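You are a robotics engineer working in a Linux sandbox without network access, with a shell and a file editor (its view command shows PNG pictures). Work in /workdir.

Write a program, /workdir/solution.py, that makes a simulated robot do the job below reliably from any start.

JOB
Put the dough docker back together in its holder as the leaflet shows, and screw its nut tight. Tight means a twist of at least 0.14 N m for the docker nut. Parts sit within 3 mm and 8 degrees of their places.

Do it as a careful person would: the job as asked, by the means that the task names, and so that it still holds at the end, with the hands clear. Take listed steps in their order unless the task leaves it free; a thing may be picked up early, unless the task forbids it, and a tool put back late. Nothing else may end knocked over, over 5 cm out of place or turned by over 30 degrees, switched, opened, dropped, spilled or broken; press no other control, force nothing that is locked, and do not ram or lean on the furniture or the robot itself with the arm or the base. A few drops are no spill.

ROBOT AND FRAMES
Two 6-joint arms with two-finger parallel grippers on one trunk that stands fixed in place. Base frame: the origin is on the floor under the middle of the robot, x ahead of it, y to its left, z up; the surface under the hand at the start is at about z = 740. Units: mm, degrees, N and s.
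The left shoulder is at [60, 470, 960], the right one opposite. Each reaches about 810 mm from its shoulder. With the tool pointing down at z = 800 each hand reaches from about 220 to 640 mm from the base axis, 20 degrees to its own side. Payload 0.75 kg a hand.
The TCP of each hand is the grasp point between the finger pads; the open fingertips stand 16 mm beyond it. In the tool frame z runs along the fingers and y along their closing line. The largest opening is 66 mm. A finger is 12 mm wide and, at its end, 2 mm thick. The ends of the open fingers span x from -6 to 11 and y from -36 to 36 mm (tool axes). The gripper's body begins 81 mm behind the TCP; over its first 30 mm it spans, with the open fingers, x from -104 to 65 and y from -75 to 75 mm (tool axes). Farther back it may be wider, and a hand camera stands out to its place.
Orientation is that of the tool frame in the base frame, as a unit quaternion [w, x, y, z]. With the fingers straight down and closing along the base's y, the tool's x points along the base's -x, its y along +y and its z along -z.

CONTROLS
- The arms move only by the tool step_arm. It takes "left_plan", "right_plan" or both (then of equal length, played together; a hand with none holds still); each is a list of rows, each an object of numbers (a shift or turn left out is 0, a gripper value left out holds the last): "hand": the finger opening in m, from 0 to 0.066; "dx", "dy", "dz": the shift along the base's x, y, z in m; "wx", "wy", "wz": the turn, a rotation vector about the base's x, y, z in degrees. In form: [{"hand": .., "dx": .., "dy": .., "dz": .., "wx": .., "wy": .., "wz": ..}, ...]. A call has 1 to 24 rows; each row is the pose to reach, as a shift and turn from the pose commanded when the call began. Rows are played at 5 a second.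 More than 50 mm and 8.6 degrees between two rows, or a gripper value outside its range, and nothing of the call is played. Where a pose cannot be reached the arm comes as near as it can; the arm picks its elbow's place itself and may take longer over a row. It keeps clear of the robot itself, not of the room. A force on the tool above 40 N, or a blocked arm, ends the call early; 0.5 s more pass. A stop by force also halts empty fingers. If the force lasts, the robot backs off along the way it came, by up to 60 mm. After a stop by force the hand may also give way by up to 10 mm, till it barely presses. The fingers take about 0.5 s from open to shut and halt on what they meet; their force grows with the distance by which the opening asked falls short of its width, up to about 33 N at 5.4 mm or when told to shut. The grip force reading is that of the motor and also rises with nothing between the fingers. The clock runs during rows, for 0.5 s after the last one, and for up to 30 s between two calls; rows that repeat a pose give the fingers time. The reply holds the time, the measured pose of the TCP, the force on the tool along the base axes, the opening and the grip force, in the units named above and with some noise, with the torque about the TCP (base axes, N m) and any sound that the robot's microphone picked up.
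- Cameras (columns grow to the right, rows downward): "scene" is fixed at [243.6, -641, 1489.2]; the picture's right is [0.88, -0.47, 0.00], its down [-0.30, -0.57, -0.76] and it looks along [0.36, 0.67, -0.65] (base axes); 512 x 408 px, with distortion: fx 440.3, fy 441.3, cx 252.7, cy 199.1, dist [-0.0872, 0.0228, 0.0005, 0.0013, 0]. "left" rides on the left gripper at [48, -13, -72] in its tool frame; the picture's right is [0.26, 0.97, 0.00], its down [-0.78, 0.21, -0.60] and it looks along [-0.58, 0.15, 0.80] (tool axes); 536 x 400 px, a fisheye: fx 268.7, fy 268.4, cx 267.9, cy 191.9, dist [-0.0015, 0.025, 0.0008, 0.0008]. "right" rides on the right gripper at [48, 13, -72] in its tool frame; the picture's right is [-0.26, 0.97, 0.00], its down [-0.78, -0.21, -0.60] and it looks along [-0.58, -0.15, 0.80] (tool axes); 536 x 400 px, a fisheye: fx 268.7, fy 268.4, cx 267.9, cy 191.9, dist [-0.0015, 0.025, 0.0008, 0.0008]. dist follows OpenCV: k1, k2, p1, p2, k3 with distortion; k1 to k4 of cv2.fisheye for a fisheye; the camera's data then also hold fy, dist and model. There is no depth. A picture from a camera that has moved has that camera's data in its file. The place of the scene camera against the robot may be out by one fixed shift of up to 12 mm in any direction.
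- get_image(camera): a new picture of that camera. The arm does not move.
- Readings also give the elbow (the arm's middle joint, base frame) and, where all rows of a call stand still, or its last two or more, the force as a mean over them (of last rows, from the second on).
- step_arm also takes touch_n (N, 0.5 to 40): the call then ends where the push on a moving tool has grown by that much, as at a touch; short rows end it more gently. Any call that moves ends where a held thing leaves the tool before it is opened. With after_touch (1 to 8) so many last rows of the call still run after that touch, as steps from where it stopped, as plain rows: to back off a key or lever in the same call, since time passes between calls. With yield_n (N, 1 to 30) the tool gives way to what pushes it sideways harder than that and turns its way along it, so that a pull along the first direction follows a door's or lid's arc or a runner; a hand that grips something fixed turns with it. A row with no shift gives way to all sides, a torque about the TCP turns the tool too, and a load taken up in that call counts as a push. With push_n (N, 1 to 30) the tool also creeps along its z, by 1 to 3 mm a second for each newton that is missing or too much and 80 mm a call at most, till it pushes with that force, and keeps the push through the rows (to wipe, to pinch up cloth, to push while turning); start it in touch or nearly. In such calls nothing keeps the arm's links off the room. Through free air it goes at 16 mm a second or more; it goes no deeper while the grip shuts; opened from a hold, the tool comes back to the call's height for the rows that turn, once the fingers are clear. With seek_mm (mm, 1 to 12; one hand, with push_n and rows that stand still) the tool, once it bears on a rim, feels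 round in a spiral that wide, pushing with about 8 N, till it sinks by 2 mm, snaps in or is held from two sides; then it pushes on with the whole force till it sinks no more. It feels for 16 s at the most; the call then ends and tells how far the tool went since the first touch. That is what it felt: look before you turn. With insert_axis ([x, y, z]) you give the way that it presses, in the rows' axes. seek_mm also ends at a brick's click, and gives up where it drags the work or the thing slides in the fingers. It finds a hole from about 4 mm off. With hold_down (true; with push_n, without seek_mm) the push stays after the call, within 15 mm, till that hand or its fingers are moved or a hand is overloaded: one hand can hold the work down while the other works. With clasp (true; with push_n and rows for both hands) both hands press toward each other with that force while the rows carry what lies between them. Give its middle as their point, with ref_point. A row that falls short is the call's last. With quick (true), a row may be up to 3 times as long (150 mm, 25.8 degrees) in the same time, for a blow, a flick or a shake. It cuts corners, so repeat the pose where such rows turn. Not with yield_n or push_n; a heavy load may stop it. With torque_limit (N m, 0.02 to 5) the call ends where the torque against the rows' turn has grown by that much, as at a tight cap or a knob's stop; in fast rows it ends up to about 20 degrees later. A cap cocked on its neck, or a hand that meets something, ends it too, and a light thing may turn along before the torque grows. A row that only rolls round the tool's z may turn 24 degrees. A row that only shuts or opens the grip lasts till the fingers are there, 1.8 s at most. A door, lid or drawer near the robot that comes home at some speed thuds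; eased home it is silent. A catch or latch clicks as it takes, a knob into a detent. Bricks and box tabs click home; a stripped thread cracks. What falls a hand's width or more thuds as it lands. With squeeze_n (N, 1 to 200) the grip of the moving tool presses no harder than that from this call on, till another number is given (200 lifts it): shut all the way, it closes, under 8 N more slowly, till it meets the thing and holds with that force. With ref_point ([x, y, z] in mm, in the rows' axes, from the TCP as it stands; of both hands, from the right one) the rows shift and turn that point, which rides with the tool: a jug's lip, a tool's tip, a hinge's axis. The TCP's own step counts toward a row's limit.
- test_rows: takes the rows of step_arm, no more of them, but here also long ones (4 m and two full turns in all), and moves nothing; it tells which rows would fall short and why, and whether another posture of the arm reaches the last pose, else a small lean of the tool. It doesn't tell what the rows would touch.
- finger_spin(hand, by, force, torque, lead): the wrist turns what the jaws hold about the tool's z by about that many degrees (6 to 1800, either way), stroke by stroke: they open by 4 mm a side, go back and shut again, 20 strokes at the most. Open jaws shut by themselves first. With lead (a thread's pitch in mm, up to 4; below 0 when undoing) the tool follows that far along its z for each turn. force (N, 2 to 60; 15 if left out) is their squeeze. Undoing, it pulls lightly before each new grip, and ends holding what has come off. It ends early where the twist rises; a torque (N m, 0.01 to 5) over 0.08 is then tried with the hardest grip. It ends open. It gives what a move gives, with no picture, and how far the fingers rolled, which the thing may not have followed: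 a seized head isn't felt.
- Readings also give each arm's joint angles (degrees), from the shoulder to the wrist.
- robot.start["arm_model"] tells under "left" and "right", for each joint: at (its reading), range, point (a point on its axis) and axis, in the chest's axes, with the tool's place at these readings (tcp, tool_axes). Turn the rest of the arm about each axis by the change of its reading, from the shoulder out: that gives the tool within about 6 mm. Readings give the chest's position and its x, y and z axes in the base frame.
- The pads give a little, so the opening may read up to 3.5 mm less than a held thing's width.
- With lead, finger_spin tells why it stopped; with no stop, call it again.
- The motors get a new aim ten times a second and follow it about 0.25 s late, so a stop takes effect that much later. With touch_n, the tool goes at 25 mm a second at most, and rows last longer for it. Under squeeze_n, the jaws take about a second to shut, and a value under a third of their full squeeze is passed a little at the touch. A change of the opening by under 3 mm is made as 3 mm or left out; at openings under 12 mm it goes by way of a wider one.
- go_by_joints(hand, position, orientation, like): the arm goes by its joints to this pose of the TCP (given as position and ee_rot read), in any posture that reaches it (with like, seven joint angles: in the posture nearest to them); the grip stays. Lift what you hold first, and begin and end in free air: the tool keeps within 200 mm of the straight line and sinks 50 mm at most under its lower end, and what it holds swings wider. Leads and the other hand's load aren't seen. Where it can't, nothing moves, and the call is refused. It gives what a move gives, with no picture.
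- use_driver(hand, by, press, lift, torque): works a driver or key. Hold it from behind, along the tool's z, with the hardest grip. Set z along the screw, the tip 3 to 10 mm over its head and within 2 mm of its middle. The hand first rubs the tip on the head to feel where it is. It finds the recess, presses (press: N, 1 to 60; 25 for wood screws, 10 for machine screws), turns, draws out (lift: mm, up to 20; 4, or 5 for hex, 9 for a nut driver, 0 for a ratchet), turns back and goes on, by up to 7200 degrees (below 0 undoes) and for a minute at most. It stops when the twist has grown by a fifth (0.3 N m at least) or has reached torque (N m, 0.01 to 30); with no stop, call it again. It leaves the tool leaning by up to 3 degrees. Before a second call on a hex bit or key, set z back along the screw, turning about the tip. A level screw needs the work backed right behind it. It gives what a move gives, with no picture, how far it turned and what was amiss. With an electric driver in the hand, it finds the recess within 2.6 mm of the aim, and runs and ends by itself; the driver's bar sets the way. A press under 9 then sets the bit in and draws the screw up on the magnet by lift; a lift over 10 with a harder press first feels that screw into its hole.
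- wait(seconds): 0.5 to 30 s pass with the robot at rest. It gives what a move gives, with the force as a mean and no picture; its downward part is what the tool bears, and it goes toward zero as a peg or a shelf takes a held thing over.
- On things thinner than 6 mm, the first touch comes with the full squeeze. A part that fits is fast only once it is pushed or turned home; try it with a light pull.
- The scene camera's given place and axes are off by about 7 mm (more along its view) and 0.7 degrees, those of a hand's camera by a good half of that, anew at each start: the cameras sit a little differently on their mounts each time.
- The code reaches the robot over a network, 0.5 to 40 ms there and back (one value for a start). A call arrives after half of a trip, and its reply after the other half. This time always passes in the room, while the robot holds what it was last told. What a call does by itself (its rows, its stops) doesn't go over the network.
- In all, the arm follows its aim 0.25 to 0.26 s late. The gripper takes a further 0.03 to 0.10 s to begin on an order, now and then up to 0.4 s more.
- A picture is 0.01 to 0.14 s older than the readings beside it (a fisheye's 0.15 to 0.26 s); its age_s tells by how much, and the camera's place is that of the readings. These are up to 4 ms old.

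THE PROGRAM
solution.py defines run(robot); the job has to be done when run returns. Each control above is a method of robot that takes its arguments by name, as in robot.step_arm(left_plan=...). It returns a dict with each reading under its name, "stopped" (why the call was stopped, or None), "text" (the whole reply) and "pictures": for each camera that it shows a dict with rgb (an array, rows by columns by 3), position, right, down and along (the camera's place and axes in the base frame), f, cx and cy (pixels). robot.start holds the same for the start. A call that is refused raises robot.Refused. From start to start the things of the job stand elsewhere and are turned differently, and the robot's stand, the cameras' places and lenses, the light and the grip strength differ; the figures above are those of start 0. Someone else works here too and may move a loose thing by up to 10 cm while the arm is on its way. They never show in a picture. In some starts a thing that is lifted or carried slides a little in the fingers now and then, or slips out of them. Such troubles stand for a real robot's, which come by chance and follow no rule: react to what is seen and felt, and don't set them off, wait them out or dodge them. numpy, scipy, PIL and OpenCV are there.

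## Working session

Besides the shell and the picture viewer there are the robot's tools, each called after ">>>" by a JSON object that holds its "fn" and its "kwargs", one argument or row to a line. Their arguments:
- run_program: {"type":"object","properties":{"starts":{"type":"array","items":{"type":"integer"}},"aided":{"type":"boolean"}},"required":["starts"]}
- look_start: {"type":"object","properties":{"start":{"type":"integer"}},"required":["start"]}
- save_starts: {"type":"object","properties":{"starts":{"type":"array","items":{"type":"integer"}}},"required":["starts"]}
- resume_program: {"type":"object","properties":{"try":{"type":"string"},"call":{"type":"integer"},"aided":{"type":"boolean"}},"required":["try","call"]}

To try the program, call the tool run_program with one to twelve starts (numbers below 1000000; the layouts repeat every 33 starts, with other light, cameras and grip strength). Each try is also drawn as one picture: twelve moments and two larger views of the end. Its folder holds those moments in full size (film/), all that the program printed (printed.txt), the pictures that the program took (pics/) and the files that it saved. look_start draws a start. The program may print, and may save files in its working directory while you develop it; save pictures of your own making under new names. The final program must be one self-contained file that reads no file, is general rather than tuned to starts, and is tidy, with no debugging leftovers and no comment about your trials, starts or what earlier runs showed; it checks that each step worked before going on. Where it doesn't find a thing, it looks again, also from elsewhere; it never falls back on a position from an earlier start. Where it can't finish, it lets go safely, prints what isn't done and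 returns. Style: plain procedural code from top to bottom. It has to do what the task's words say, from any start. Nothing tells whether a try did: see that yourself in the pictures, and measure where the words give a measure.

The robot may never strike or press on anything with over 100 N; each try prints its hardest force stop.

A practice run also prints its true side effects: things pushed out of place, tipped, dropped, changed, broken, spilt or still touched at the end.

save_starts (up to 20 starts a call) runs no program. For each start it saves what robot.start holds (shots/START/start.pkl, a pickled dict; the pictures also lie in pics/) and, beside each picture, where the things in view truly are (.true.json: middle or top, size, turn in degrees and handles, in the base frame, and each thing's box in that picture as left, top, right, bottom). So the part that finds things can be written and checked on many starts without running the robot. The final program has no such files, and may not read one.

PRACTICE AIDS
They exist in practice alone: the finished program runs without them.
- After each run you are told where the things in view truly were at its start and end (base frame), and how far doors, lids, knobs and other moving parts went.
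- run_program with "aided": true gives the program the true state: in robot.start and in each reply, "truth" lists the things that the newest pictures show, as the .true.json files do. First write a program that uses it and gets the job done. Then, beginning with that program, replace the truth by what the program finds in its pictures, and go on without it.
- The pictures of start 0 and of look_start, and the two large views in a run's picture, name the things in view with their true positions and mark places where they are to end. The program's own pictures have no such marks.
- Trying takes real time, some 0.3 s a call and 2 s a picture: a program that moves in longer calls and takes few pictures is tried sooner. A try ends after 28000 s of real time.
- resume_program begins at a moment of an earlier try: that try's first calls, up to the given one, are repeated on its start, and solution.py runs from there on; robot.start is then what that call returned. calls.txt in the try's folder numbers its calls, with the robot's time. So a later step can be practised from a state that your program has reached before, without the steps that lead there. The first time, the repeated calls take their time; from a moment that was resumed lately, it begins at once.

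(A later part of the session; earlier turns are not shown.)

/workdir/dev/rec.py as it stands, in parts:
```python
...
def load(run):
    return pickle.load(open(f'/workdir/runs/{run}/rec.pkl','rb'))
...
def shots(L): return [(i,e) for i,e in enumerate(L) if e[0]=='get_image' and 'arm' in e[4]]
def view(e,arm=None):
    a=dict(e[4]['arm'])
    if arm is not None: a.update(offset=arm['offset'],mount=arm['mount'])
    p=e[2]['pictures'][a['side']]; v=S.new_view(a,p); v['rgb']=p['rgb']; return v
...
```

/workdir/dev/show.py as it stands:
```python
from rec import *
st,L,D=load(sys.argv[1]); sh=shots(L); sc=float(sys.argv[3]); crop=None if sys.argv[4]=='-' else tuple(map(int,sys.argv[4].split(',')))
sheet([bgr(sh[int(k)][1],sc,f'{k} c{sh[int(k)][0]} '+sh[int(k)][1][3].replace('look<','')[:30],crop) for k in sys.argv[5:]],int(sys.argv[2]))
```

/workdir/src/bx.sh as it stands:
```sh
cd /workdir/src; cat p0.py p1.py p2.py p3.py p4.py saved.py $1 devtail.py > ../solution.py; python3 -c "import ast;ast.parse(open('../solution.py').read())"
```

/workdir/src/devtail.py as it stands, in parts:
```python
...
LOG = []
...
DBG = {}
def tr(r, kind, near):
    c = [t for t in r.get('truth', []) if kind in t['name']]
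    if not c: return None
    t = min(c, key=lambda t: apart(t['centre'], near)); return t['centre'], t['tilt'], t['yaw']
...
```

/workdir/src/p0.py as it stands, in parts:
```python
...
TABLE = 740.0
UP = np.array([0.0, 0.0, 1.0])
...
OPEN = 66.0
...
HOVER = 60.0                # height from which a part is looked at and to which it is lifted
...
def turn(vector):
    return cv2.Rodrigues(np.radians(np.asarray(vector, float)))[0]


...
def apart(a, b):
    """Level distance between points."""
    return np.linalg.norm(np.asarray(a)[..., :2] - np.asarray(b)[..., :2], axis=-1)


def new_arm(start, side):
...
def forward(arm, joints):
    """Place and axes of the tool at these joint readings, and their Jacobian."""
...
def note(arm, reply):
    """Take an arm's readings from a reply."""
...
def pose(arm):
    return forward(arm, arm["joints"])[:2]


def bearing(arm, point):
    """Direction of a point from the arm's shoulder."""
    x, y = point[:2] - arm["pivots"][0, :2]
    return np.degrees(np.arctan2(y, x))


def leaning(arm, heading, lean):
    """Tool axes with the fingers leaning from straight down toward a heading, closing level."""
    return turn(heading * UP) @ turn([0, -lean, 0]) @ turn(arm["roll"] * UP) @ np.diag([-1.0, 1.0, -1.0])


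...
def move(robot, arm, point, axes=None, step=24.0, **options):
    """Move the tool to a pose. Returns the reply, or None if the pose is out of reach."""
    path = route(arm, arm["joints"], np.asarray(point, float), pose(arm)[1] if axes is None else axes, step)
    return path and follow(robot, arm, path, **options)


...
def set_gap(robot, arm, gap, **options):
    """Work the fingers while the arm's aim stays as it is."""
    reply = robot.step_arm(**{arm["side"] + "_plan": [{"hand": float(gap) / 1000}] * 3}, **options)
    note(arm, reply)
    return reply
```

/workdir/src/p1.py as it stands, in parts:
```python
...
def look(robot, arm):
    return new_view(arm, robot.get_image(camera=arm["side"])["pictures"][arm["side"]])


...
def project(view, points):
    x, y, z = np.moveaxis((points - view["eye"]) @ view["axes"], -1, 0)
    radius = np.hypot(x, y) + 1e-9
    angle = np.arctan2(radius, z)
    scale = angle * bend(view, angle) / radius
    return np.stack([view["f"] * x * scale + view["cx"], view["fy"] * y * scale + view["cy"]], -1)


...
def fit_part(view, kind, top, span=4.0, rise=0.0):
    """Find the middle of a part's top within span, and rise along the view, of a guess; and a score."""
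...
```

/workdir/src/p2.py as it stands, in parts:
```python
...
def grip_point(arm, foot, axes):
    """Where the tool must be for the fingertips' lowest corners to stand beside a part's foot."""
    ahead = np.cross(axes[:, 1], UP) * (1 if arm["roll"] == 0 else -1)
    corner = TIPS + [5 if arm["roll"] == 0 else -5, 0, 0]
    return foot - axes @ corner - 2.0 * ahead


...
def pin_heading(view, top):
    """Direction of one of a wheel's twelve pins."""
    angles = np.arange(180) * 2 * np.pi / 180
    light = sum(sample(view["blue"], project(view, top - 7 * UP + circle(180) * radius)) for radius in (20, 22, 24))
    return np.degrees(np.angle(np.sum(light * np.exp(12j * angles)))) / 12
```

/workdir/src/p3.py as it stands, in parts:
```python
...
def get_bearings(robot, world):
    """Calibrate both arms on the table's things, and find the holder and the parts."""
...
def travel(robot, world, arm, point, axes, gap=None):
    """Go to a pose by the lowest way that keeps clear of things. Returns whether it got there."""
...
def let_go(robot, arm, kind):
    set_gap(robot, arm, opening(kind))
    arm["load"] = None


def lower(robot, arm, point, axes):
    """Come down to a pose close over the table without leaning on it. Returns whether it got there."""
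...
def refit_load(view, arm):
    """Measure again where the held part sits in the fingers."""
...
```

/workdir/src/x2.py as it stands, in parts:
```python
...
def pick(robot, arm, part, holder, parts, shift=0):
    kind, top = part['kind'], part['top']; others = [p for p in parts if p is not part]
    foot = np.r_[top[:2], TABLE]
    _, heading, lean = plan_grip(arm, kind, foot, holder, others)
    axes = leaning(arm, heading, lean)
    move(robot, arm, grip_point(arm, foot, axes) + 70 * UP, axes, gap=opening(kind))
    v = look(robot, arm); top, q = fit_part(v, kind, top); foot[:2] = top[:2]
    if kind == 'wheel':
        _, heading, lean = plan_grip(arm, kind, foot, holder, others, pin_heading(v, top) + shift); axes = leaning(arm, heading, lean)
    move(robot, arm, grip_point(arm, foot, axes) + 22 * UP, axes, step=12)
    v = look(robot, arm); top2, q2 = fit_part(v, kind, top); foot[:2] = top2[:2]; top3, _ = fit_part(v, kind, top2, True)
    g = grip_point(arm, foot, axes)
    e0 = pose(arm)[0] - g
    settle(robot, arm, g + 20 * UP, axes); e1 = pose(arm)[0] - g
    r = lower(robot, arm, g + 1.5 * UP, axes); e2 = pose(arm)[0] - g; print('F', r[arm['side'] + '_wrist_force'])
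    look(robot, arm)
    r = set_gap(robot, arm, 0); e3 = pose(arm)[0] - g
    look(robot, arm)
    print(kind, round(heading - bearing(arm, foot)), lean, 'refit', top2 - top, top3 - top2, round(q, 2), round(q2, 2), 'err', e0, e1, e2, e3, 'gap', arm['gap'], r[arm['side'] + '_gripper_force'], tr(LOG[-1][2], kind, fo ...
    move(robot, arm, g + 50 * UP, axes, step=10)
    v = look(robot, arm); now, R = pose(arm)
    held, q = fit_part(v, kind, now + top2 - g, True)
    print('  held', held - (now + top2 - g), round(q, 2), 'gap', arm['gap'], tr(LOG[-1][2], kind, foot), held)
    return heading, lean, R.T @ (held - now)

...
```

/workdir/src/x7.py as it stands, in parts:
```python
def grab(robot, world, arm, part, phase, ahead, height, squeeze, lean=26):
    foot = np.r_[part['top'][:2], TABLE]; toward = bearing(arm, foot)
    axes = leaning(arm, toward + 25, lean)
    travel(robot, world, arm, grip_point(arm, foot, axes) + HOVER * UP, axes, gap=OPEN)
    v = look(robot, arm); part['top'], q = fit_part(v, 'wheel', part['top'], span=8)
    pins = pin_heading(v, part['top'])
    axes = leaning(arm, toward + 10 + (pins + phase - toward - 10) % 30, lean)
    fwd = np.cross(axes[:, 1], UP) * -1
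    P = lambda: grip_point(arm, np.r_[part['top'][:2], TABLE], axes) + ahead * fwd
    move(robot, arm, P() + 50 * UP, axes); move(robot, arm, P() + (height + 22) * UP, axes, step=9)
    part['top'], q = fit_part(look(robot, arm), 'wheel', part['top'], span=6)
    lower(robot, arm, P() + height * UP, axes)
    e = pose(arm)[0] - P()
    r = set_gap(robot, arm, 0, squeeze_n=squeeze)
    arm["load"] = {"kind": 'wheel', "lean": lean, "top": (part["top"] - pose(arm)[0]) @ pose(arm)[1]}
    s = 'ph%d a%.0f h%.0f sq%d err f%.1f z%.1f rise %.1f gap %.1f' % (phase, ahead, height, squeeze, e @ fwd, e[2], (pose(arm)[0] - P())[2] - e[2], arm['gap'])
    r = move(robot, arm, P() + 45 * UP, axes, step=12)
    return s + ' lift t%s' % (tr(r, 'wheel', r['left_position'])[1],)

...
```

```bash
cd /workdir/dev; python3 - <<'E'
from rec import *
st,L,D=load('016_start2'); W=D['world']; print(W['tip'])
for i,e in enumerate(L):
    if e[3].startswith('follow<travel') and 'follow' in e[4] and L[i-1][0]=='get_image' and L[i-1][4]['arm']['load']:
        a=L[i-1][4]['arm']; f=e[4]['follow']; P=[]
        for j in f[2]:
            p,ax,_=S.forward(a,j); P.append(p+ax@a['load']['top']-[0,0,14]-W['tip'])
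        P=np.array(P); p,ax,_=S.forward(a,f[3])
        print(i,len(P),' '.join('%d/%d'%(np.hypot(*q[:2]),q[2]) for q in P[-7:]),'end',p+ax@a['load']['top']-[0,0,14]-W['tip'],(e[2]['stopped'] or '')[:20], e[2]['time']-L[i-2][2]['time'])
E
python3 show.py 016_start2 4 1.5 120,40,420,280 2 7 12 17 22 27 32 37 42 47 52 57
```

```text
[565.2  78.5 919. ]
```

View /workdir/pics/a.png

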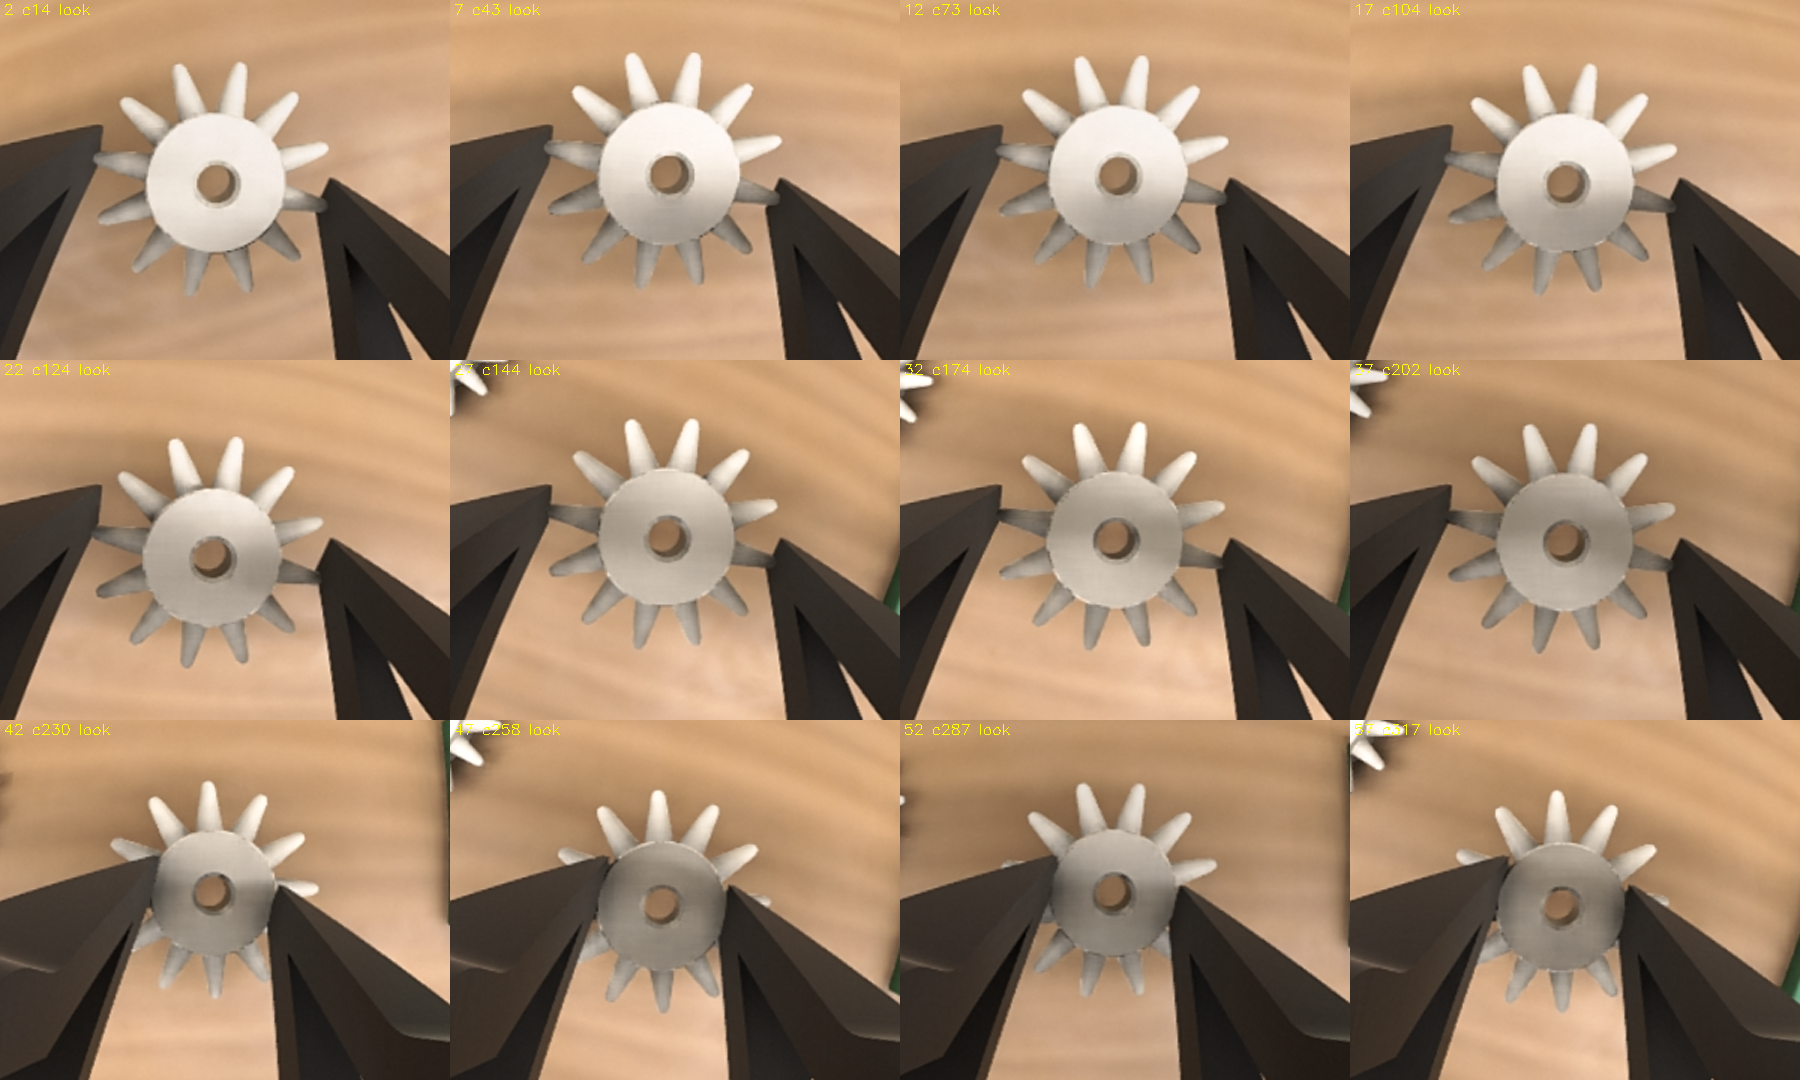

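```bash
cd /workdir/dev; python3 - <<'E'
from rec import *
st,L,D=load('016_start2'); W=D['world']; print(W['tip'])
for i,e in enumerate(L):
    if '<travel' in e[3] and 'follow' in e[4] and L[i-1][0]=='get_image' and L[i-1][4]['arm']['load']:
        a=L[i-1][4]['arm']; f=e[4]['follow']; P=[]
        for j in f[2]:
            p,ax,_=S.forward(a,j); P.append(p+ax@a['load']['top']-[0,0,14]-W['tip'])
        P=np.array(P); p,ax,_=S.forward(a,f[3])
        print(i,len(P),' '.join('%d/%d'%(np.hypot(*q[:2]),q[2]) for q in P[-8:]),'end',p+ax@a['load']['top']-[0,0,14]-W['tip'],(e[2]['stopped'] or '')[:20], round(e[2]['time']-L[i-2][2]['time'],1))
E
```

```text
[565.2  78.5 919. ]
15 15 123/-32 105/-20 87/-8 69/3 51/15 33/27 16/27 0/27 end [ 1.1 -4.9 18.1]  4.1
44 15 123/10 111/28 93/28 74/28 56/27 37/27 18/27 0/28 end [-2.  -3.3 21.4]  4.1
74 16 123/12 111/27 92/27 74/27 55/27 37/27 18/27 0/28 end [ 0.5 -3.7 16.6]  4.3
105 15 122/-32 104/-20 87/-8 69/3 51/15 33/28 16/28 1/28 end [ 2.3 -1.9 17.1] stopped in row 17 (l 4.8
125 17 124/-26 106/-15 88/-4 69/6 52/17 35/27 17/27 1/27 end [ 4.2 -0.8 20.3] stopped in row 19 (l 5.3
145 15 110/9 111/28 92/28 73/28 55/28 36/28 17/27 2/28 end [ 1.6 -5.8 23.6]  4.2
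175 16 112/11 113/27 94/27 75/27 56/27 37/27 19/27 1/27 end [ 1.7 -6.4 22.9]  4.3
203 16 112/11 113/28 94/28 75/28 56/28 37/28 18/28 0/28 end [ 3.2 -3.  22.6]  4.3
231 16 113/10 113/27 95/27 76/27 58/27 39/27 21/27 2/27 end [ 0.5 -1.9 26.2]  4.3
259 16 111/10 111/28 92/28 73/28 54/28 35/28 16/28 3/28 end [ 5.8 -3.  21.2]  4.3
288 16 110/10 111/28 92/28 74/28 55/28 37/28 18/27 1/28 end [ 2.3 -3.9 23.5]  4.3
318 16 111/10 111/27 92/27 73/27 54/27 35/27 16/27 3/27 end [ 8.5 -3.4 23.3]  4.3
```

```bash
cd /workdir/dev; python3 - <<'E'
from rec import *
st,L,D=load('016_start2'); sh=shots(L)
for k,(i,e) in enumerate(sh):
    a=e[4]['arm']
    if not a['load'] or a['gap']<25: continue
    v=view(e); g=v['tool']+v['tool_axes']@a['load']['top']
    top,q=S.fit_part(v,'wheel',g,span=5)
    ang=np.arange(180)*2*np.pi/180
    ph=S.pin_heading(v,top); hd=np.degrees(np.arctan2(*v['tool_axes'][1::-1,1]))
    print(k,L[i-1][2]['time'],a['gap'],S.project(v,top),round((ph-hd+15)%30-15,1),round(q,2))
E
```

```text
2 71.9 56.1 [263.9 162.3] 0.5 0.46
3 77.3 56.1 [263.9 161.6] 13.0 0.36
4 85.7 56.1 [264.  161.6] -14.5 0.33
7 119.4 56.1 [266.1 156.1] -0.1 0.4
8 125.0 56.1 [266.5 155.5] 1.5 0.37
9 131.1 56.1 [266.8 155. ] -14.7 0.36
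12 168.2 56.1 [265.2 157.1] 0.2 0.43
13 173.9 56.1 [265.  156.3] 12.7 0.39
14 183.9 56.1 [265.4 156.2] -14.4 0.37
17 216.8 56.1 [263.5 162.4] 0.1 0.4
22 250.8 56.4 [261.5 172.2] 0.5 0.37
27 284.0 56.4 [264.3 158.4] -0.4 0.37
28 289.8 56.4 [264.5 158.1] 10.8 0.37
29 295.6 56.4 [264.8 157.8] -14.9 0.33
32 333.6 56.4 [263.7 160. ] 0.1 0.35
33 339.5 56.4 [263.7 159.5] 11.4 0.38
34 349.3 56.4 [264.1 159.5] -14.6 0.34
37 379.6 56.4 [263.5 161.6] -0.1 0.38
38 385.4 56.4 [263.6 161. ] 10.6 0.38
39 391.4 56.4 [263.9 161.4] 13.9 0.36
42 425.1 28.9 [263.  154.3] -14.7 0.33
43 431.1 28.9 [262.7 154.4] 13.1 0.34
44 439.5 28.9 [262.2 156.2] 0.9 0.34
47 470.7 29.2 [261.1 164.3] 14.3 0.36
48 476.5 29.2 [261.4 164.8] 6.9 0.34
49 482.4 29.2 [261.  164.5] -9.4 0.39
52 518.7 29.9 [262.6 154.6] -1.2 0.35
53 524.5 29.9 [262.5 154.9] -10.8 0.33
54 533.6 28.9 [264.  148.6] 5.3 0.34
57 568.0 29.2 [260.7 165.5] 14.5 0.35
58 574.0 29.2 [259.4 164. ] 0.8 0.39
59 578.3 29.2 [259.6 164.3] -5.8 0.37
```

```bash
cd /workdir; sed -n 136,139p runs/016_start2/calls.txt; head -3 runs/016_start2/calls.txt; python3 - <<'E'
import sys; sys.path.insert(0,'dev')
from rec import *
st,L,D=load('016_start2'); rows=L[105][1]['left_plan']
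print(L[104][2].get('time'), L[103][2]['time'], L[105][2]['text'][-200:])
open('src/x8.py','w').write('ROWS=%r\n'%rows+'''
def run(robot):
    from scipy.spatial.transform import Rotation as R
    base = dict(dx=0,dy=0,dz=0,wx=0,wy=0,wz=0)
    for a, b in ((0, 9), (9, 11), (11, 12), (12, 13), (13, 15), (15, 17)):
        rows = []
        for r in ROWS[a:b]:
            w = (R.from_rotvec([r['wx'], r['wy'], r['wz']], degrees=True) * R.from_rotvec([base['wx'], base['wy'], base['wz']], degrees=True).inv()).as_rotvec(degrees=True)
            rows.append(dict(dx=r['dx']-base['dx'], dy=r['dy']-base['dy'], dz=r['dz']-base['dz'], wx=w[0], wy=w[1], wz=w[2]))
        base = ROWS[b-1]
        r = robot.step_arm(left_plan=rows); print(b, r['time'], r['left_position'], r['left_finger_gap'], tr(r, 'wheel', r['left_position']), r['stopped'])
        if r['stopped']: break
''')
E
sh src/bx.sh x8.py
```

```text
136 216.8 s step_arm
137 216.8 s get_image
138 221.6 s step_arm
139 223.0 s step_arm
1 4.0 s step_arm
2 4.0 s get_image
3 6.5 s step_arm
None 216.8 est position: [0.1, -0.1, 960.1]
chest axes: [[1.0, 0.0, 0.0], [0.0, 1.0, 0.0], [0.0, 0.0, 1.0]]
stopped in row 17 (left hand): the held thing left the tool; the commanded pose is now the measured one
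```

>>> {"fn": "resume_program", "kwargs": {
  "try": "runs/016_start2",
  "call": 137,
  "aided": true
}}

```text
start 2: the program ran to its end; ended at 221 s after 6 calls; force stops 0; side effects: none; picture: runs/017_start2/film.png
truly, at the start (base frame, mm): pin wheel middle [371.0, 203.0, 747.0], turned -121.0 degrees; docker spacer middle [479.0, 40.0, 746.0], turned -90.0 degrees; pin wheel middle [422.0, 340.0, 747.0], turned -98.0 degrees; docker spacer middle [395.0, -85.0, 746.0], turned -115.0 degrees; pin wheel middle [548.0, 234.0, 747.0], turned -84.0 degrees; docker spacer middle [487.0, -137.0, 746.0], turned -104.0 degrees; pin wheel middle [687.0, 231.0, 747.0], turned -67.0 degrees; docker spacer middle [633.0, -271.0, 746.0], turned -75.0 degrees; pin wheel middle [589.0, 332.0, 747.0], turned 3.0 degrees; end collar middle [686.0, -126.0, 744.0], turned -125.0 degrees; docker nut middle [457.0, -284.0, 749.0], turned -77.0 degrees; docker frame middle [570.0, -18.0, 836.0], turned -90.0 degrees
truly, at the end (base frame, mm): pin wheel middle [494.0, 137.0, 747.0], turned -105.0 degrees; docker spacer middle [479.0, 40.0, 746.0], turned -90.0 degrees; pin wheel middle [422.0, 340.0, 747.0], turned -98.0 degrees; docker spacer middle [395.0, -85.0, 746.0], turned -115.0 degrees; pin wheel middle [548.0, 234.0, 747.0], turned -84.0 degrees; docker spacer middle [487.0, -137.0, 746.0], turned -104.0 degrees; pin wheel middle [687.0, 231.0, 747.0], turned -67.0 degrees; docker spacer middle [633.0, -271.0, 746.0], turned -75.0 degrees; pin wheel middle [589.0, 332.0, 747.0], turned 3.0 degrees; end collar middle [686.0, -126.0, 744.0], turned -125.0 degrees; docker nut middle [457.0, -284.0, 749.0], turned -77.0 degrees;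 docker frame middle [570.0, -17.0, 836.0], turned -90.0 degrees; leaflet middle [878.0, 39.0, 873.0], turned -95.0 degrees
9 216.3 [413.4, 179.0, 945.1] 0.0 ([494.0, 137.0, 747.0], 0, -105.0) None
11 217.3 [445.9, 161.6, 968.0] 0.0 ([494.0, 137.0, 747.0], 0, -105.0) None
12 218.1 [461.3, 151.9, 980.4] 0.0 ([494.0, 137.0, 747.0], 0, -105.0) None
13 218.8 [476.0, 141.4, 991.3] 0.0 ([494.0, 137.0, 747.0], 0, -105.0) None
15 219.7 [502.8, 120.0, 991.3] 0.0 ([494.0, 137.0, 747.0], 0, -105.0) None
17 220.6 [504.0, 118.8, 995.0] 0.0 ([494.0, 137.0, 747.0], 0, -105.0) None
```

```bash
cd /workdir/dev; cat > inhand.py <<'E'
from rec import *
for run in sys.argv[1:]:
  st,L,D=load(run); sh=shots(L); out=''
  for k,(i,e) in enumerate(sh):
    a=e[4]['arm']
    if not a['load']: continue
    if 'pick' in e[3]: out+='\n%d %s %s'%(k,a['side'][0],a['load']['kind'])
    v=view(e); g=v['tool']+v['tool_axes']@a['load']['top']
    top,q=S.fit_part(v,a['load']['kind'],g,span=7)
    out+=' | %d %.1f %s %.2f'%(L[i-1][2]['time'],a['gap'],S.project(v,top),q)
  print(run,out)
E
python3 inhand.py 014_start2; cat ../runs/017_start2/calls.txt | sed -n '30,140p' | awk '{printf "%s:%s ", $1,$2}'; echo; cat ../runs/016_start2/calls.txt | sed -n '30,140p' | awk '{printf "%s:%s ", $1,$2}'
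```

```text
014_start2 
23 l wheel | 100 54.1 [263.2 167.2] 0.38 | 105 54.1 [263.1 166.6] 0.33
29 l spacer | 135 21.1 [262.  160.7] 0.69 | 141 21.1 [262.2 161. ] 0.67
35 l spacer | 170 20.7 [261.7 165.5] 0.73 | 174 20.7 [261.9 165.4] 0.69
50 l wheel | 270 54.1 [265.  158.3] 0.36 | 276 54.1 [264.8 158.3] 0.37
56 r spacer | 311 21.1 [267.7 158.3] 0.61
60 l spacer | 351 20.7 [262.1 162.4] 0.71 | 357 20.7 [262.3 162.5] 0.68
66 l wheel | 385 54.1 [264.7 159.4] 0.36 | 391 54.1 [264.5 160.3] 0.36
72 r spacer | 425 20.7 [268.5 160.2] 0.58
76 l spacer | 458 20.7 [263.3 161.2] 0.72 | 463 20.7 [263.7 160.5] 0.69
82 l wheel | 494 54.1 [265.3 157.3] 0.40 | 501 54.1 [265.5 157.2] 0.37
30:48.3 31:48.3 32:50.5 33:54.0 34:54.0 35:55.7 36:57.4 37:57.5 38:59.0 39:60.3 40:61.6 41:63.0 42:65.3 43:67.1 44:68.6 45:70.1 46:71.9 47:71.9 48:76.0 49:77.3 50:77.3 51:78.7 52:80.1 53:81.4 54:82.7 55:85.7 56:85.7 57:89.0 58:94.2 59:95.9 60:97.2 61:99.6 62:101.5 63:103.3 64:104.8 65:106.1 66:108.2 67:109.4 68:109.4 69:110.5 70:112.2 71:112.2 72:114.3 73:115.9 74:117.4 75:119.2 76:119.2 77:123.3 78:124.9 79:124.9 80:126.3 81:127.7 82:130.9 83:130.9 84:133.9 85:139.5 86:141.2 87:142.5 88:143.8 89:145.3 90:146.6 91:148.9 92:150.6 93:152.1 94:153.4 95:155.6 96:156.7 97:156.7 98:157.8 99:159.4 100:159.4 101:160.7 102:162.9 103:164.6 104:166.1 105:167.8 106:167.8 107:172.0 108:173.3 109:173.4 110:174.8 111:176.1 112:177.4 113:178.8 114:180.1 115:183.2 116:183.2 117:186.4 118:190.6 119:191.5 120:192.2 121:193.0 122:194.5 123:196.6 124:197.8 125:197.8 126:198.9 127:200.4 128:200.4 129:201.8 130:203.1 131:204.6 132:205.9 133:208.0 134:209.0 135:212.1 136:213.9 137:214.0 138:216.3 139:217.3 140:218.1 
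30:48.3 31:48.3 32:50.5 33:54.0 34:54.0 35:55.7 36:57.4 37:57.5 38:59.0 39:60.3 40:61.6 41:63.0 42:65.3 43:67.1 44:68.6 45:70.1 46:71.9 47:71.9 48:76.0 49:77.3 50:77.3 51:78.7 52:80.1 53:81.4 54:82.7 55:85.7 56:85.7 57:89.0 58:94.2 59:95.9 60:97.2 61:99.6 62:101.4 63:103.1 64:104.6 65:106.3 66:108.5 67:109.7 68:109.7 69:110.8 70:112.4 71:112.4 72:114.5 73:116.1 74:117.7 75:119.4 76:119.4 77:123.5 78:125.0 79:125.0 80:126.5 81:127.8 82:131.1 83:131.1 84:134.0 85:139.6 86:141.5 87:142.8 88:144.2 89:145.5 90:146.8 91:149.2 92:150.8 93:152.3 94:153.6 95:155.8 96:156.9 97:156.9 98:158.1 99:159.6 100:159.6 101:160.9 102:163.2 103:164.9 104:166.4 105:168.2 106:168.2 107:172.5 108:173.9 109:173.9 110:175.3 111:176.7 112:178.0 113:179.3 114:180.6 115:183.9 116:183.9 117:187.0 118:191.2 119:193.0 120:195.2 121:196.9 122:198.3 123:200.4 124:201.5 125:201.6 126:202.8 127:204.3 128:204.3 129:205.7 130:207.0 131:208.3 132:209.7 133:212.1 134:213.6 135:215.1 136:216.8 137:216.8 138:221.6 139:223.0 140:223.0 
```

```bash
cd /workdir; python3 - <<'E'
s=open('src/x7.py').read()
s=s[:s.index('def run(robot)')].replace("'wheel'","part['kind']").replace("    pins = pin_heading(v, part['top'])","    pins = pin_heading(v, part['top']) if part['kind'] == 'wheel' else 0")
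s+='''
def run(robot):
    arms = {side: new_arm(robot.start, side) for side in ("left", "right")}
    world = {"arms": arms, "holder": None, "parts": [], "tip": None}; DBG.update(arms=arms, world=world)
    get_bearings(robot, world); arm = arms['left']
    wheels = sorted([p for p in world['parts'] if p['kind'] == 'wheel' and apart(p['top'], arm['pivots'][0]) < 665], key=lambda p: p['top'][0])
    sp = max([p for p in world['parts'] if p['kind'] == 'spacer'], key=lambda p: p['top'][1] - p['top'][0])
    out = []
    for name, phase, ahead, height, squeeze in [('pin22', 0, -0.5, 1, 22), ('hub22', 15, 0, 8.5, 22), ('pin8', 0, -0.5, 1, 8), ('spacer', 0, 0, 1.5, 22)] * 3:
        if not wheels or (name == 'spacer' and sp is None): continue
        part = sp if name == 'spacer' else wheels[0]
        s = grab(robot, world, arm, part, phase, ahead, height, squeeze); g0 = arm['gap']; t0 = LOG[-1][2]['time']
        home, axes = pose(arm); lost = g0 < 15; n = 0
        while n < 4 and not lost:
            for goal in ((380, 260, 860), (450, 330, 930), (560, 300, 830)):
                r = move(robot, arm, goal, leaning(arm, bearing(arm, np.array(goal)) + 25, 26), step=20)
                if abs(arm['gap'] - g0) > 3: lost = True; break
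            n += 1
        out.append('%s %.0f %s' % (name, g0, 'LOST %.0f' % (r['time'] - t0) if lost else 'ok t%s' % tr(r, part['kind'], pose(arm)[0])[1]))
        if lost:
            set_gap(robot, arm, OPEN); arm['load'] = None
            if part is sp: sp = None
            else: wheels.pop(0)
            continue
        point = part['top'] - axes @ arm['load']['top']; keep = world['parts']; world['parts'] = []
        travel(robot, world, arm, point + 40 * UP, axes); move(robot, arm, point + 20 * UP, axes, step=8); lower(robot, arm, point, axes)
        let_go(robot, arm, part['kind']); move(robot, arm, pose(arm)[0] + HOVER * UP, step=12); world['parts'] = keep
    print('; '.join(out))
'''
open('src/x9.py','w').write(s)
E
sh src/bx.sh x9.py
```

```text
(no output)
```

>>> {"fn": "run_program", "kwargs": {
  "starts": [0,1,2,3],
  "aided": true
}}

```text
start 0: the program crashed; ended at 215 s after 116 calls; force stops 0; side effects: none; picture: runs/018_start0/film.png
truly, at the start (base frame, mm): pin wheel middle [366.0, 165.0, 747.0], turned -92.0 degrees; docker spacer middle [481.0, -79.0, 746.0], turned -116.0 degrees; pin wheel middle [455.0, 217.0, 747.0], turned -82.0 degrees; docker spacer middle [428.0, -136.0, 746.0], turned -67.0 degrees; pin wheel middle [549.0, 232.0, 747.0], turned -68.0 degrees; docker spacer middle [490.0, -133.0, 746.0], turned -85.0 degrees; pin wheel middle [645.0, 244.0, 747.0], turned -49.0 degrees; docker spacer middle [416.0, -190.0, 746.0], turned -70.0 degrees; pin wheel middle [679.0, 387.0, 747.0], turned -16.0 degrees; end collar middle [635.0, -178.0, 744.0], turned -83.0 degrees; docker nut middle [518.0, -279.0, 749.0], turned -98.0 degrees; docker frame middle [570.0, -18.0, 836.0], turned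 -90.0 degrees
truly, at the end (base frame, mm): pin wheel middle [365.0, 171.0, 747.0], turned -89.0 degrees; docker spacer middle [481.0, -79.0, 746.0], turned -116.0 degrees; pin wheel middle [455.0, 217.0, 747.0], turned -82.0 degrees; docker spacer middle [428.0, -136.0, 746.0], turned -67.0 degrees; pin wheel middle [549.0, 232.0, 747.0], turned -68.0 degrees; docker spacer middle [490.0, -133.0, 746.0], turned -85.0 degrees; pin wheel middle [645.0, 244.0, 747.0], turned -49.0 degrees; docker spacer middle [416.0, -190.0, 746.0], turned -70.0 degrees; pin wheel middle [679.0, 387.0, 747.0], turned -16.0 degrees; end collar middle [635.0, -178.0, 744.0], turned -83.0 degrees; docker nut middle [518.0, -279.0, 749.0], turned -98.0 degrees; docker frame middle [570.0, -18.0, 836.0], turned -90.0 degrees
Traceback (most recent call last):
  File "solution.py", line 1043, in run
    try: _run(_Rec(robot))
         ~~~~^^^^^^^^^^^^^
  File "solution.py", line 995, in run
    s = grab(robot, world, arm, part, phase, ahead, height, squeeze); g0 = arm['gap']; t0 = LOG[-1][2]['time']
  File "solution.py", line 982, in grab
    return s + ' lift t%s' % (tr(r, part['kind'], r['left_position'])[1],)
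                                                  ~^^^^^^^^^^^^^^^^^
TypeError: 'NoneType' object is not subscriptable

start 1: the program ran to its end; ended at 660 s after 333 calls; force stops 0; side effects: none; picture: runs/018_start1/film.png
truly, at the start (base frame, mm): pin wheel middle [436.0, 218.0, 747.0], turned -81.0 degrees; docker spacer middle [442.0, -67.0, 746.0], turned -66.0 degrees; pin wheel middle [374.0, 322.0, 747.0], turned -63.0 degrees; docker spacer middle [487.0, -44.0, 746.0], turned -56.0 degrees; pin wheel middle [557.0, 259.0, 747.0], turned -61.0 degrees; docker spacer middle [435.0, -188.0, 746.0], turned -114.0 degrees; pin wheel middle [644.0, 243.0, 747.0], turned -44.0 degrees; docker spacer middle [673.0, -109.0, 746.0], turned -70.0 degrees; pin wheel middle [589.0, 405.0, 747.0], turned -46.0 degrees; end collar middle [663.0, -153.0, 744.0], turned -103.0 degrees; docker nut middle [602.0, -297.0, 749.0], turned -111.0 degrees; docker frame middle [570.0, -18.0, 836.0], turned -90.0 degrees
truly, at the end (base frame, mm): pin wheel middle [511.0, 296.0, 747.0], turned -56.0 degrees; docker spacer middle [445.0, -71.0, 746.0], turned -76.0 degrees; pin wheel middle [443.0, 314.0, 747.0], turned -62.0 degrees; docker spacer middle [487.0, -44.0, 746.0], turned -56.0 degrees; pin wheel middle [542.0, 319.0, 752.0], turned -66.0 degrees; docker spacer middle [435.0, -188.0, 746.0], turned -114.0 degrees; pin wheel middle [645.0, 243.0, 747.0], turned -45.0 degrees; docker spacer middle [673.0, -109.0, 746.0], turned -70.0 degrees; pin wheel middle [589.0, 400.0, 747.0], turned -47.0 degrees; end collar middle [663.0, -153.0, 744.0], turned -103.0 degrees; docker nut middle [602.0, -297.0, 749.0], turned -111.0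 degrees; docker frame middle [570.0, -18.0, 836.0], turned -90.0 degrees; leaflet middle [845.0, 104.0, 873.0], turned -80.0 degrees
pin22 56 ok t1; hub22 29 ok t1; pin8 56 LOST 20; spacer 21 ok t0; pin22 56 LOST 15; hub22 29 LOST 15; pin8 48 LOST 4; spacer 20 ok t1; pin22 56 ok t1; hub22 29 ok t1; pin8 56 ok t1; spacer 20 ok t2

start 2: the program ran to its end; ended at 505 s after 266 calls; force stops 0; side effects: none; picture: runs/018_start2/film.png
truly, at the start (base frame, mm): pin wheel middle [371.0, 203.0, 747.0], turned -121.0 degrees; docker spacer middle [479.0, 40.0, 746.0], turned -90.0 degrees; pin wheel middle [422.0, 340.0, 747.0], turned -98.0 degrees; docker spacer middle [395.0, -85.0, 746.0], turned -115.0 degrees; pin wheel middle [548.0, 234.0, 747.0], turned -84.0 degrees; docker spacer middle [487.0, -137.0, 746.0], turned -104.0 degrees; pin wheel middle [687.0, 231.0, 747.0], turned -67.0 degrees; docker spacer middle [633.0, -271.0, 746.0], turned -75.0 degrees; pin wheel middle [589.0, 332.0, 747.0], turned 3.0 degrees; end collar middle [686.0, -126.0, 744.0], turned -125.0 degrees; docker nut middle [457.0, -284.0, 749.0], turned -77.0 degrees; docker frame middle [570.0, -18.0, 836.0], turned -90.0 degrees
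truly, at the end (base frame, mm): pin wheel middle [374.0, 203.0, 747.0], turned -124.0 degrees; docker spacer middle [485.0, 39.0, 746.0], turned -74.0 degrees; pin wheel middle [463.0, 405.0, 747.0], turned -100.0 degrees; docker spacer middle [395.0, -85.0, 746.0], turned -115.0 degrees; pin wheel middle [390.0, 256.0, 747.0], turned -99.0 degrees; docker spacer middle [487.0, -137.0, 746.0], turned -104.0 degrees; pin wheel middle [687.0, 231.0, 747.0], turned -67.0 degrees; docker spacer middle [633.0, -271.0, 746.0], turned -75.0 degrees; pin wheel middle [506.0, 278.0, 747.0], turned -14.0 degrees; end collar middle [686.0, -126.0, 744.0], turned -125.0 degrees; docker nut middle [457.0, -284.0, 749.0], turned -77.0 degrees; docker frame middle [570.0, -18.0, 836.0], turned -90.0 degrees
pin22 56 ok t1; hub22 29 ok t2; pin8 56 ok t1; spacer 21 ok t2; pin22 1 LOST -31; hub22 0 LOST -50; pin8 56 ok t1; spacer 21 ok t2; pin22 56 LOST 18; hub22 29 LOST 18

start 3: the program ran to its end; ended at 731 s after 380 calls; force stops 0; side effects: none; picture: runs/018_start3/film.png
truly, at the start (base frame, mm): pin wheel middle [444.0, 196.0, 747.0], turned -112.0 degrees; docker spacer middle [442.0, 11.0, 746.0], turned -102.0 degrees; pin wheel middle [355.0, 263.0, 747.0], turned -74.0 degrees; docker spacer middle [434.0, -35.0, 746.0], turned -58.0 degrees; pin wheel middle [568.0, 276.0, 747.0], turned -90.0 degrees; docker spacer middle [377.0, -103.0, 746.0], turned -83.0 degrees; pin wheel middle [583.0, 199.0, 747.0], turned -52.0 degrees; docker spacer middle [425.0, -131.0, 746.0], turned -75.0 degrees; pin wheel middle [649.0, 377.0, 747.0], turned -48.0 degrees; end collar middle [619.0, -181.0, 744.0], turned -116.0 degrees; docker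 nut middle [566.0, -341.0, 749.0], turned -104.0 degrees; docker frame middle [570.0, -18.0, 836.0], turned -90.0 degrees
truly, at the end (base frame, mm): pin wheel middle [444.0, 196.0, 747.0], turned -112.0 degrees; docker spacer middle [446.0, 18.0, 746.0], turned -105.0 degrees; pin wheel middle [352.0, 259.0, 747.0], turned -75.0 degrees; docker spacer middle [434.0, -35.0, 746.0], turned -58.0 degrees; pin wheel middle [568.0, 276.0, 747.0], turned -90.0 degrees; docker spacer middle [377.0, -103.0, 746.0], turned -83.0 degrees; pin wheel middle [583.0, 199.0, 747.0], turned -52.0 degrees; docker spacer middle [425.0, -131.0, 746.0], turned -75.0 degrees; pin wheel middle [649.0, 377.0, 747.0], turned -48.0 degrees; end collar middle [619.0, -181.0, 744.0], turned -116.0 degrees; docker nut middle [566.0, -341.0, 749.0], turned -104.0 degrees; docker frame middle [570.0, -18.0, 836.0], turned -90.0 degrees; leaflet middle [847.0, 86.0, 873.0], turned -104.0 degrees
pin22 56 ok t1; hub22 29 ok t0; pin8 57 ok t1; spacer 20 ok t1; pin22 56 ok t1; hub22 29 ok t1; pin8 57 ok t1; spacer 20 ok t1; pin22 56 ok t1; hub22 29 ok t1; pin8 57 ok t1; spacer 20 ok t1
```

```bash
cd /workdir/dev; python3 - <<'E'
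from rec import *
for run in('018_start1','018_start2'):
    st,L,D=load(run); a=D['arms']['left']; print(run)
    line=''
    for i,e in enumerate(L):
        r=e[2]
        if 'left_position' not in r: continue
        if e[3].startswith('set_gap<grab'): print(line); line='%d t%d gap%.0f:'%(i,r['time'],r['left_finger_gap']); n=0
        if line and r['left_finger_gap']<57 and r['left_finger_gap']>15 and not 'let_go' in e[3]:
            S.note(a,r); p,ax=S.pose(a)
            c=[t for t in r['truth'] if ('wheel' if r['left_finger_gap']>25 else 'spacer') in t['name']]
            t=min(c,key=lambda t:np.linalg.norm(np.array(t['centre'])-p))
            line+=' %.0f'%(t['centre'][2]-p[2])+('/t%d'%t['tilt'] if t['tilt']>3 else '')
        if r.get('stopped'): line+=' STOP(%s,%d)'%(r['stopped'][11:17],r['time'])
    print(line)
E
```

```text
018_start1

33 t53 gap56: -10 -9 -9 -10 -9 -10 -10 -9 -10 -9 -8 -9 -10 -9 -10 -10 -9 -9
61 t108 gap29: -17 -17 -17 -17 -17 -16 -17 -16 -16 -16 -16 -16 -17 -16 -17 -17 -17 -16 -17
90 t164 gap56: -9 -9 -9 -9 -8 -8 -9 -7 -8 -185 STOP(row 7 ,186)
109 t203 gap21: -8 -8 -11 -12 -11 -11 -12 -11 -11 -12 -11 -11 -11 -11 -8 -8 -8 -7 -8 -8 -61
139 t267 gap56: -9 -9 -9 -10 -9 -10 -10 STOP(row 6 ,284)
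157 t299 gap29: -17 -17 -17 -18 -16 -17 -18 STOP(row 7 ,317)
173 t329 gap56: -9 -52 STOP(row 6 ,330)
187 t353 gap20: -9 -9 -12 -13 -13 -12 -13 -14 -15 -15 -14 -16 -16 -15 -12 -12 -12 -12 -12 -12 -12 -12 -62
219 t422 gap56: -8 -8 -9 -9 -9 -9 -10 -10 -9 -9 -9 -9 -9 -9 -8 -9 -8 -9
247 t479 gap29: -16 -16 -17 -17 -17 -16 -17 -16 -17 -17 -17 -16 -17 -16 -16 -16 -15 -16
275 t536 gap56: -9 -8 -10 -10 -9 -9 -11 -11 -12 -12 -12 -12 -12 -11 -11 -11 -11 -11 -11 -11 -10
309 t605 gap20: -11 -10 -14 -15 -13 -14 -17 -16 -16 -17 -16 -16 -19 -18 -15 -15 -14 -14 -14 -15 -15 -15 -62
018_start2

35 t55 gap56: -9 -9 -9 -10 -9 -9 -10 -9 -9 -10 -9 -9 -9 -9 -9 -8 -8 -8 -8 -8 -9
65 t112 gap29: -15 -16 -16 -16 -16 -16 -17 -16 -16 -16 -16 -16 -17 -20 -19/t4 -19 -19 -19 -19 -19 -18 -18
96 t171 gap56: -7 -8 -8 -9 -8 -8 -8 -8 -8 -9 -8 -8 -8 -8 -8 -8 -8 -8 -8 -8
125 t230 gap21: -10 -11 -12 -13 -12 -12 -16 -15 -16 -15 -15 -15 -15 -15 -14 -13 -13 -13 -13 -13 -64
155 t291 gap56: -10 STOP(row 6 ,294)
168 t311 gap0:
178 t326 gap56: -8 -8 -8 -9 -8 -8 -9 -8 -8 -8 -8 -8 -9 -8 -7 -7 -7 -8
208 t385 gap21: -10 -11 -12 -14 -13 -15 -16 -16 -18 -18 -18 -17 -18 -18 -16 -16 -16 -16 -15 -15 -15 -60
238 t449 gap56: -9 -9 -9 -9 -8 -9 -10 -8 -117 STOP(row 12,468)
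256 t483 gap29: -17 -17 -17 -17 -17 -19 -20 -20 STOP(row 6 ,503)
```

```bash
cd /workdir; python3 - <<'E'
s=open('src/x9.py').read()
s=s[:s.index('def run(robot)')]
s+='''
def run(robot):
    arms = {side: new_arm(robot.start, side) for side in ("left", "right")}
    world = {"arms": arms, "holder": None, "parts": [], "tip": None}; DBG.update(arms=arms, world=world)
    get_bearings(robot, world); arm = arms['left']
    wheels = sorted([p for p in world['parts'] if p['kind'] == 'wheel' and apart(p['top'], arm['pivots'][0]) < 665], key=lambda p: p['top'][0])
    sp = max([p for p in world['parts'] if p['kind'] == 'spacer'], key=lambda p: p['top'][1] - 2 * p['top'][0])
    for part, phase in zip(wheels, (15, 0, 15, 0)):
        grab(robot, world, arm, part, 0, -0.5, 1, 22); world['parts'] = [p for p in world['parts'] if p is not part]
        if arm['gap'] < 50: print('lost early'); set_gap(robot, arm, OPEN); arm['load'] = None; continue
        refit_load(look(robot, arm), arm)
        axes = leaning(arm, bearing(arm, sp['top']) + 20, 26); point = sp['top'] + 14 * UP - axes @ arm['load']['top']
        keep = world['parts']; world['parts'] = []
        travel(robot, world, arm, point + 30 * UP, axes); lower(robot, arm, point - 1 * UP, axes); world['parts'] = keep
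        if arm['gap'] < 50: print('lost early'); set_gap(robot, arm, OPEN); arm['load'] = None; continue
        let_go(robot, arm, 'wheel'); v = look(robot, arm); top, q = fit_part(v, 'wheel', sp['top'] + 14 * UP, span=6)
        axes = turn(phase * UP) @ axes; fwd = np.cross(axes[:, 1], UP) * -1
        P = grip_point(arm, np.r_[top[:2], TABLE], axes) + (6 if phase else 4) * fwd
        move(robot, arm, P + 14 * UP, axes, step=5); lower(robot, arm, P + 1.5 * UP, axes); r = set_gap(robot, arm, 0, squeeze_n=22); g0 = arm['gap']
        s = 'ph%d gap %.1f:' % (phase, g0); move(robot, arm, P + 60 * UP, axes); look(robot, arm); lost = False
        for n in range(12):
            for goal in ((380, 260, 860), (450, 330, 930), (560, 300, 830)):
                r = move(robot, arm, goal, leaning(arm, bearing(arm, np.array(goal)) + 25, 26), step=20)
                if abs(arm['gap'] - g0) > 5: lost = True; break
            if lost: s += ' LOST'; break
            t = min([t for t in r['truth'] if 'wheel' in t['name']], key=lambda t: np.linalg.norm(t['centre'] - pose(arm)[0]))
            s += ' %.0f' % (t['centre'][2] - pose(arm)[0][2]) + ('/t%d' % t['tilt'] if t['tilt'] > 3 else '')
        look(robot, arm); print(s)
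        if not lost: move(robot, arm, (300, 400 - 70 * wheels.index(part) if False else 400, 790))
        set_gap(robot, arm, OPEN); arm['load'] = None; move(robot, arm, pose(arm)[0] + 60 * UP)
'''
open('src/x10.py','w').write(s)
E
sh src/bx.sh x10.py
```

```text
(no output)
```

>>> {"fn": "run_program", "kwargs": {
  "starts": [1,2],
  "aided": true
}}

```text
start 1: the program ran to its end; ended at 587 s after 283 calls; force stops 0; side effects: none; picture: runs/019_start1/film.png
truly, at the start (base frame, mm): pin wheel middle [436.0, 218.0, 747.0], turned -81.0 degrees; docker spacer middle [442.0, -67.0, 746.0], turned -66.0 degrees; pin wheel middle [374.0, 322.0, 747.0], turned -63.0 degrees; docker spacer middle [487.0, -44.0, 746.0], turned -56.0 degrees; pin wheel middle [557.0, 259.0, 747.0], turned -61.0 degrees; docker spacer middle [435.0, -188.0, 746.0], turned -114.0 degrees; pin wheel middle [644.0, 243.0, 747.0], turned -44.0 degrees; docker spacer middle [673.0, -109.0, 746.0], turned -70.0 degrees; pin wheel middle [589.0, 405.0, 747.0], turned -46.0 degrees; end collar middle [663.0, -153.0, 744.0], turned -103.0 degrees; docker nut middle [602.0, -297.0, 749.0], turned -111.0 degrees; docker frame middle [570.0, -18.0, 836.0], turned -90.0 degrees
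truly, at the end (base frame, mm): pin wheel middle [319.0, 393.0, 761.0], turned -57.0 degrees; docker spacer middle [442.0, -65.0, 746.0], turned -66.0 degrees; pin wheel middle [315.0, 393.0, 747.0], turned -71.0 degrees; docker spacer middle [487.0, -44.0, 746.0], turned -56.0 degrees; pin wheel middle [312.0, 388.0, 775.0], turned -76.0 degrees; docker spacer middle [435.0, -188.0, 746.0], turned -114.0 degrees; pin wheel middle [644.0, 243.0, 747.0], turned -44.0 degrees; docker spacer middle [673.0, -109.0, 746.0], turned -70.0 degrees; pin wheel middle [316.0, 396.0, 789.0], turned -50.0 degrees; end collar middle [663.0, -153.0, 744.0], turned -103.0 degrees; docker nut middle [602.0, -297.0, 749.0], turned -111.0 degrees; docker frame middle [570.0, -18.0, 836.0], turned -90.0 degrees
ph15 gap 52.6: 1 0 0 1 1 1 1 1 1 0 1 1
ph0 gap 54.4: -2 -2 -2 -1 -2 -2 -2 -1 -1 -2 -1 -1
ph15 gap 52.9: -1 -1 -1 0 -0 -1 -0 0 -0 0 -0 1
ph0 gap 53.3: 2 2 2 3/t4 5/t6 5/t6 5/t6 5/t6 5/t6 5/t6 5/t6 5/t6

start 2: the program ran to its end; ended at 561 s after 278 calls; force stops 0; side effects: none; picture: runs/019_start2/film.png
truly, at the start (base frame, mm): pin wheel middle [371.0, 203.0, 747.0], turned -121.0 degrees; docker spacer middle [479.0, 40.0, 746.0], turned -90.0 degrees; pin wheel middle [422.0, 340.0, 747.0], turned -98.0 degrees; docker spacer middle [395.0, -85.0, 746.0], turned -115.0 degrees; pin wheel middle [548.0, 234.0, 747.0], turned -84.0 degrees; docker spacer middle [487.0, -137.0, 746.0], turned -104.0 degrees; pin wheel middle [687.0, 231.0, 747.0], turned -67.0 degrees; docker spacer middle [633.0, -271.0, 746.0], turned -75.0 degrees; pin wheel middle [589.0, 332.0, 747.0], turned 3.0 degrees; end collar middle [686.0, -126.0, 744.0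], turned -125.0 degrees; docker nut middle [457.0, -284.0, 749.0], turned -77.0 degrees; docker frame middle [570.0, -18.0, 836.0], turned -90.0 degrees
truly, at the end (base frame, mm): pin wheel middle [318.0, 381.0, 747.0], turned -102.0 degrees; docker spacer middle [479.0, 40.0, 746.0], turned -90.0 degrees; pin wheel middle [315.0, 432.0, 748.0], turned -74.0 degrees; docker spacer middle [395.0, -84.0, 746.0], turned -115.0 degrees; pin wheel middle [342.0, 341.0, 747.0], turned 58.0 degrees; docker spacer middle [487.0, -137.0, 746.0], turned -104.0 degrees; pin wheel middle [687.0, 231.0, 747.0], turned -67.0 degrees; docker spacer middle [633.0, -271.0, 746.0], turned -75.0 degrees; pin wheel middle [315.0, 398.0, 761.0], turned 6.0 degrees; end collar middle [686.0, -126.0, 744.0], turned -125.0 degrees; docker nut middle [457.0, -284.0, 749.0], turned -77.0 degrees; docker frame middle [570.0, -18.0, 836.0], turned -90.0 degrees
ph15 gap 52.4: 1 4/t8 4/t9 4/t9 4/t8 4/t8 4/t8 4/t9 4/t9 5/t9 4/t9 4/t9
ph0 gap 53.7: -0 0 1 -0 -0 -0 1 0 0 0 3/t7 3/t7
ph15 gap 51.7: 7/t8 7/t8 7/t8 7/t8 7/t8 7/t8 7/t8 7/t8 LOST
ph0 gap 53.4: 2 1 1 2 2 1 1 2 2 2 2 2
```

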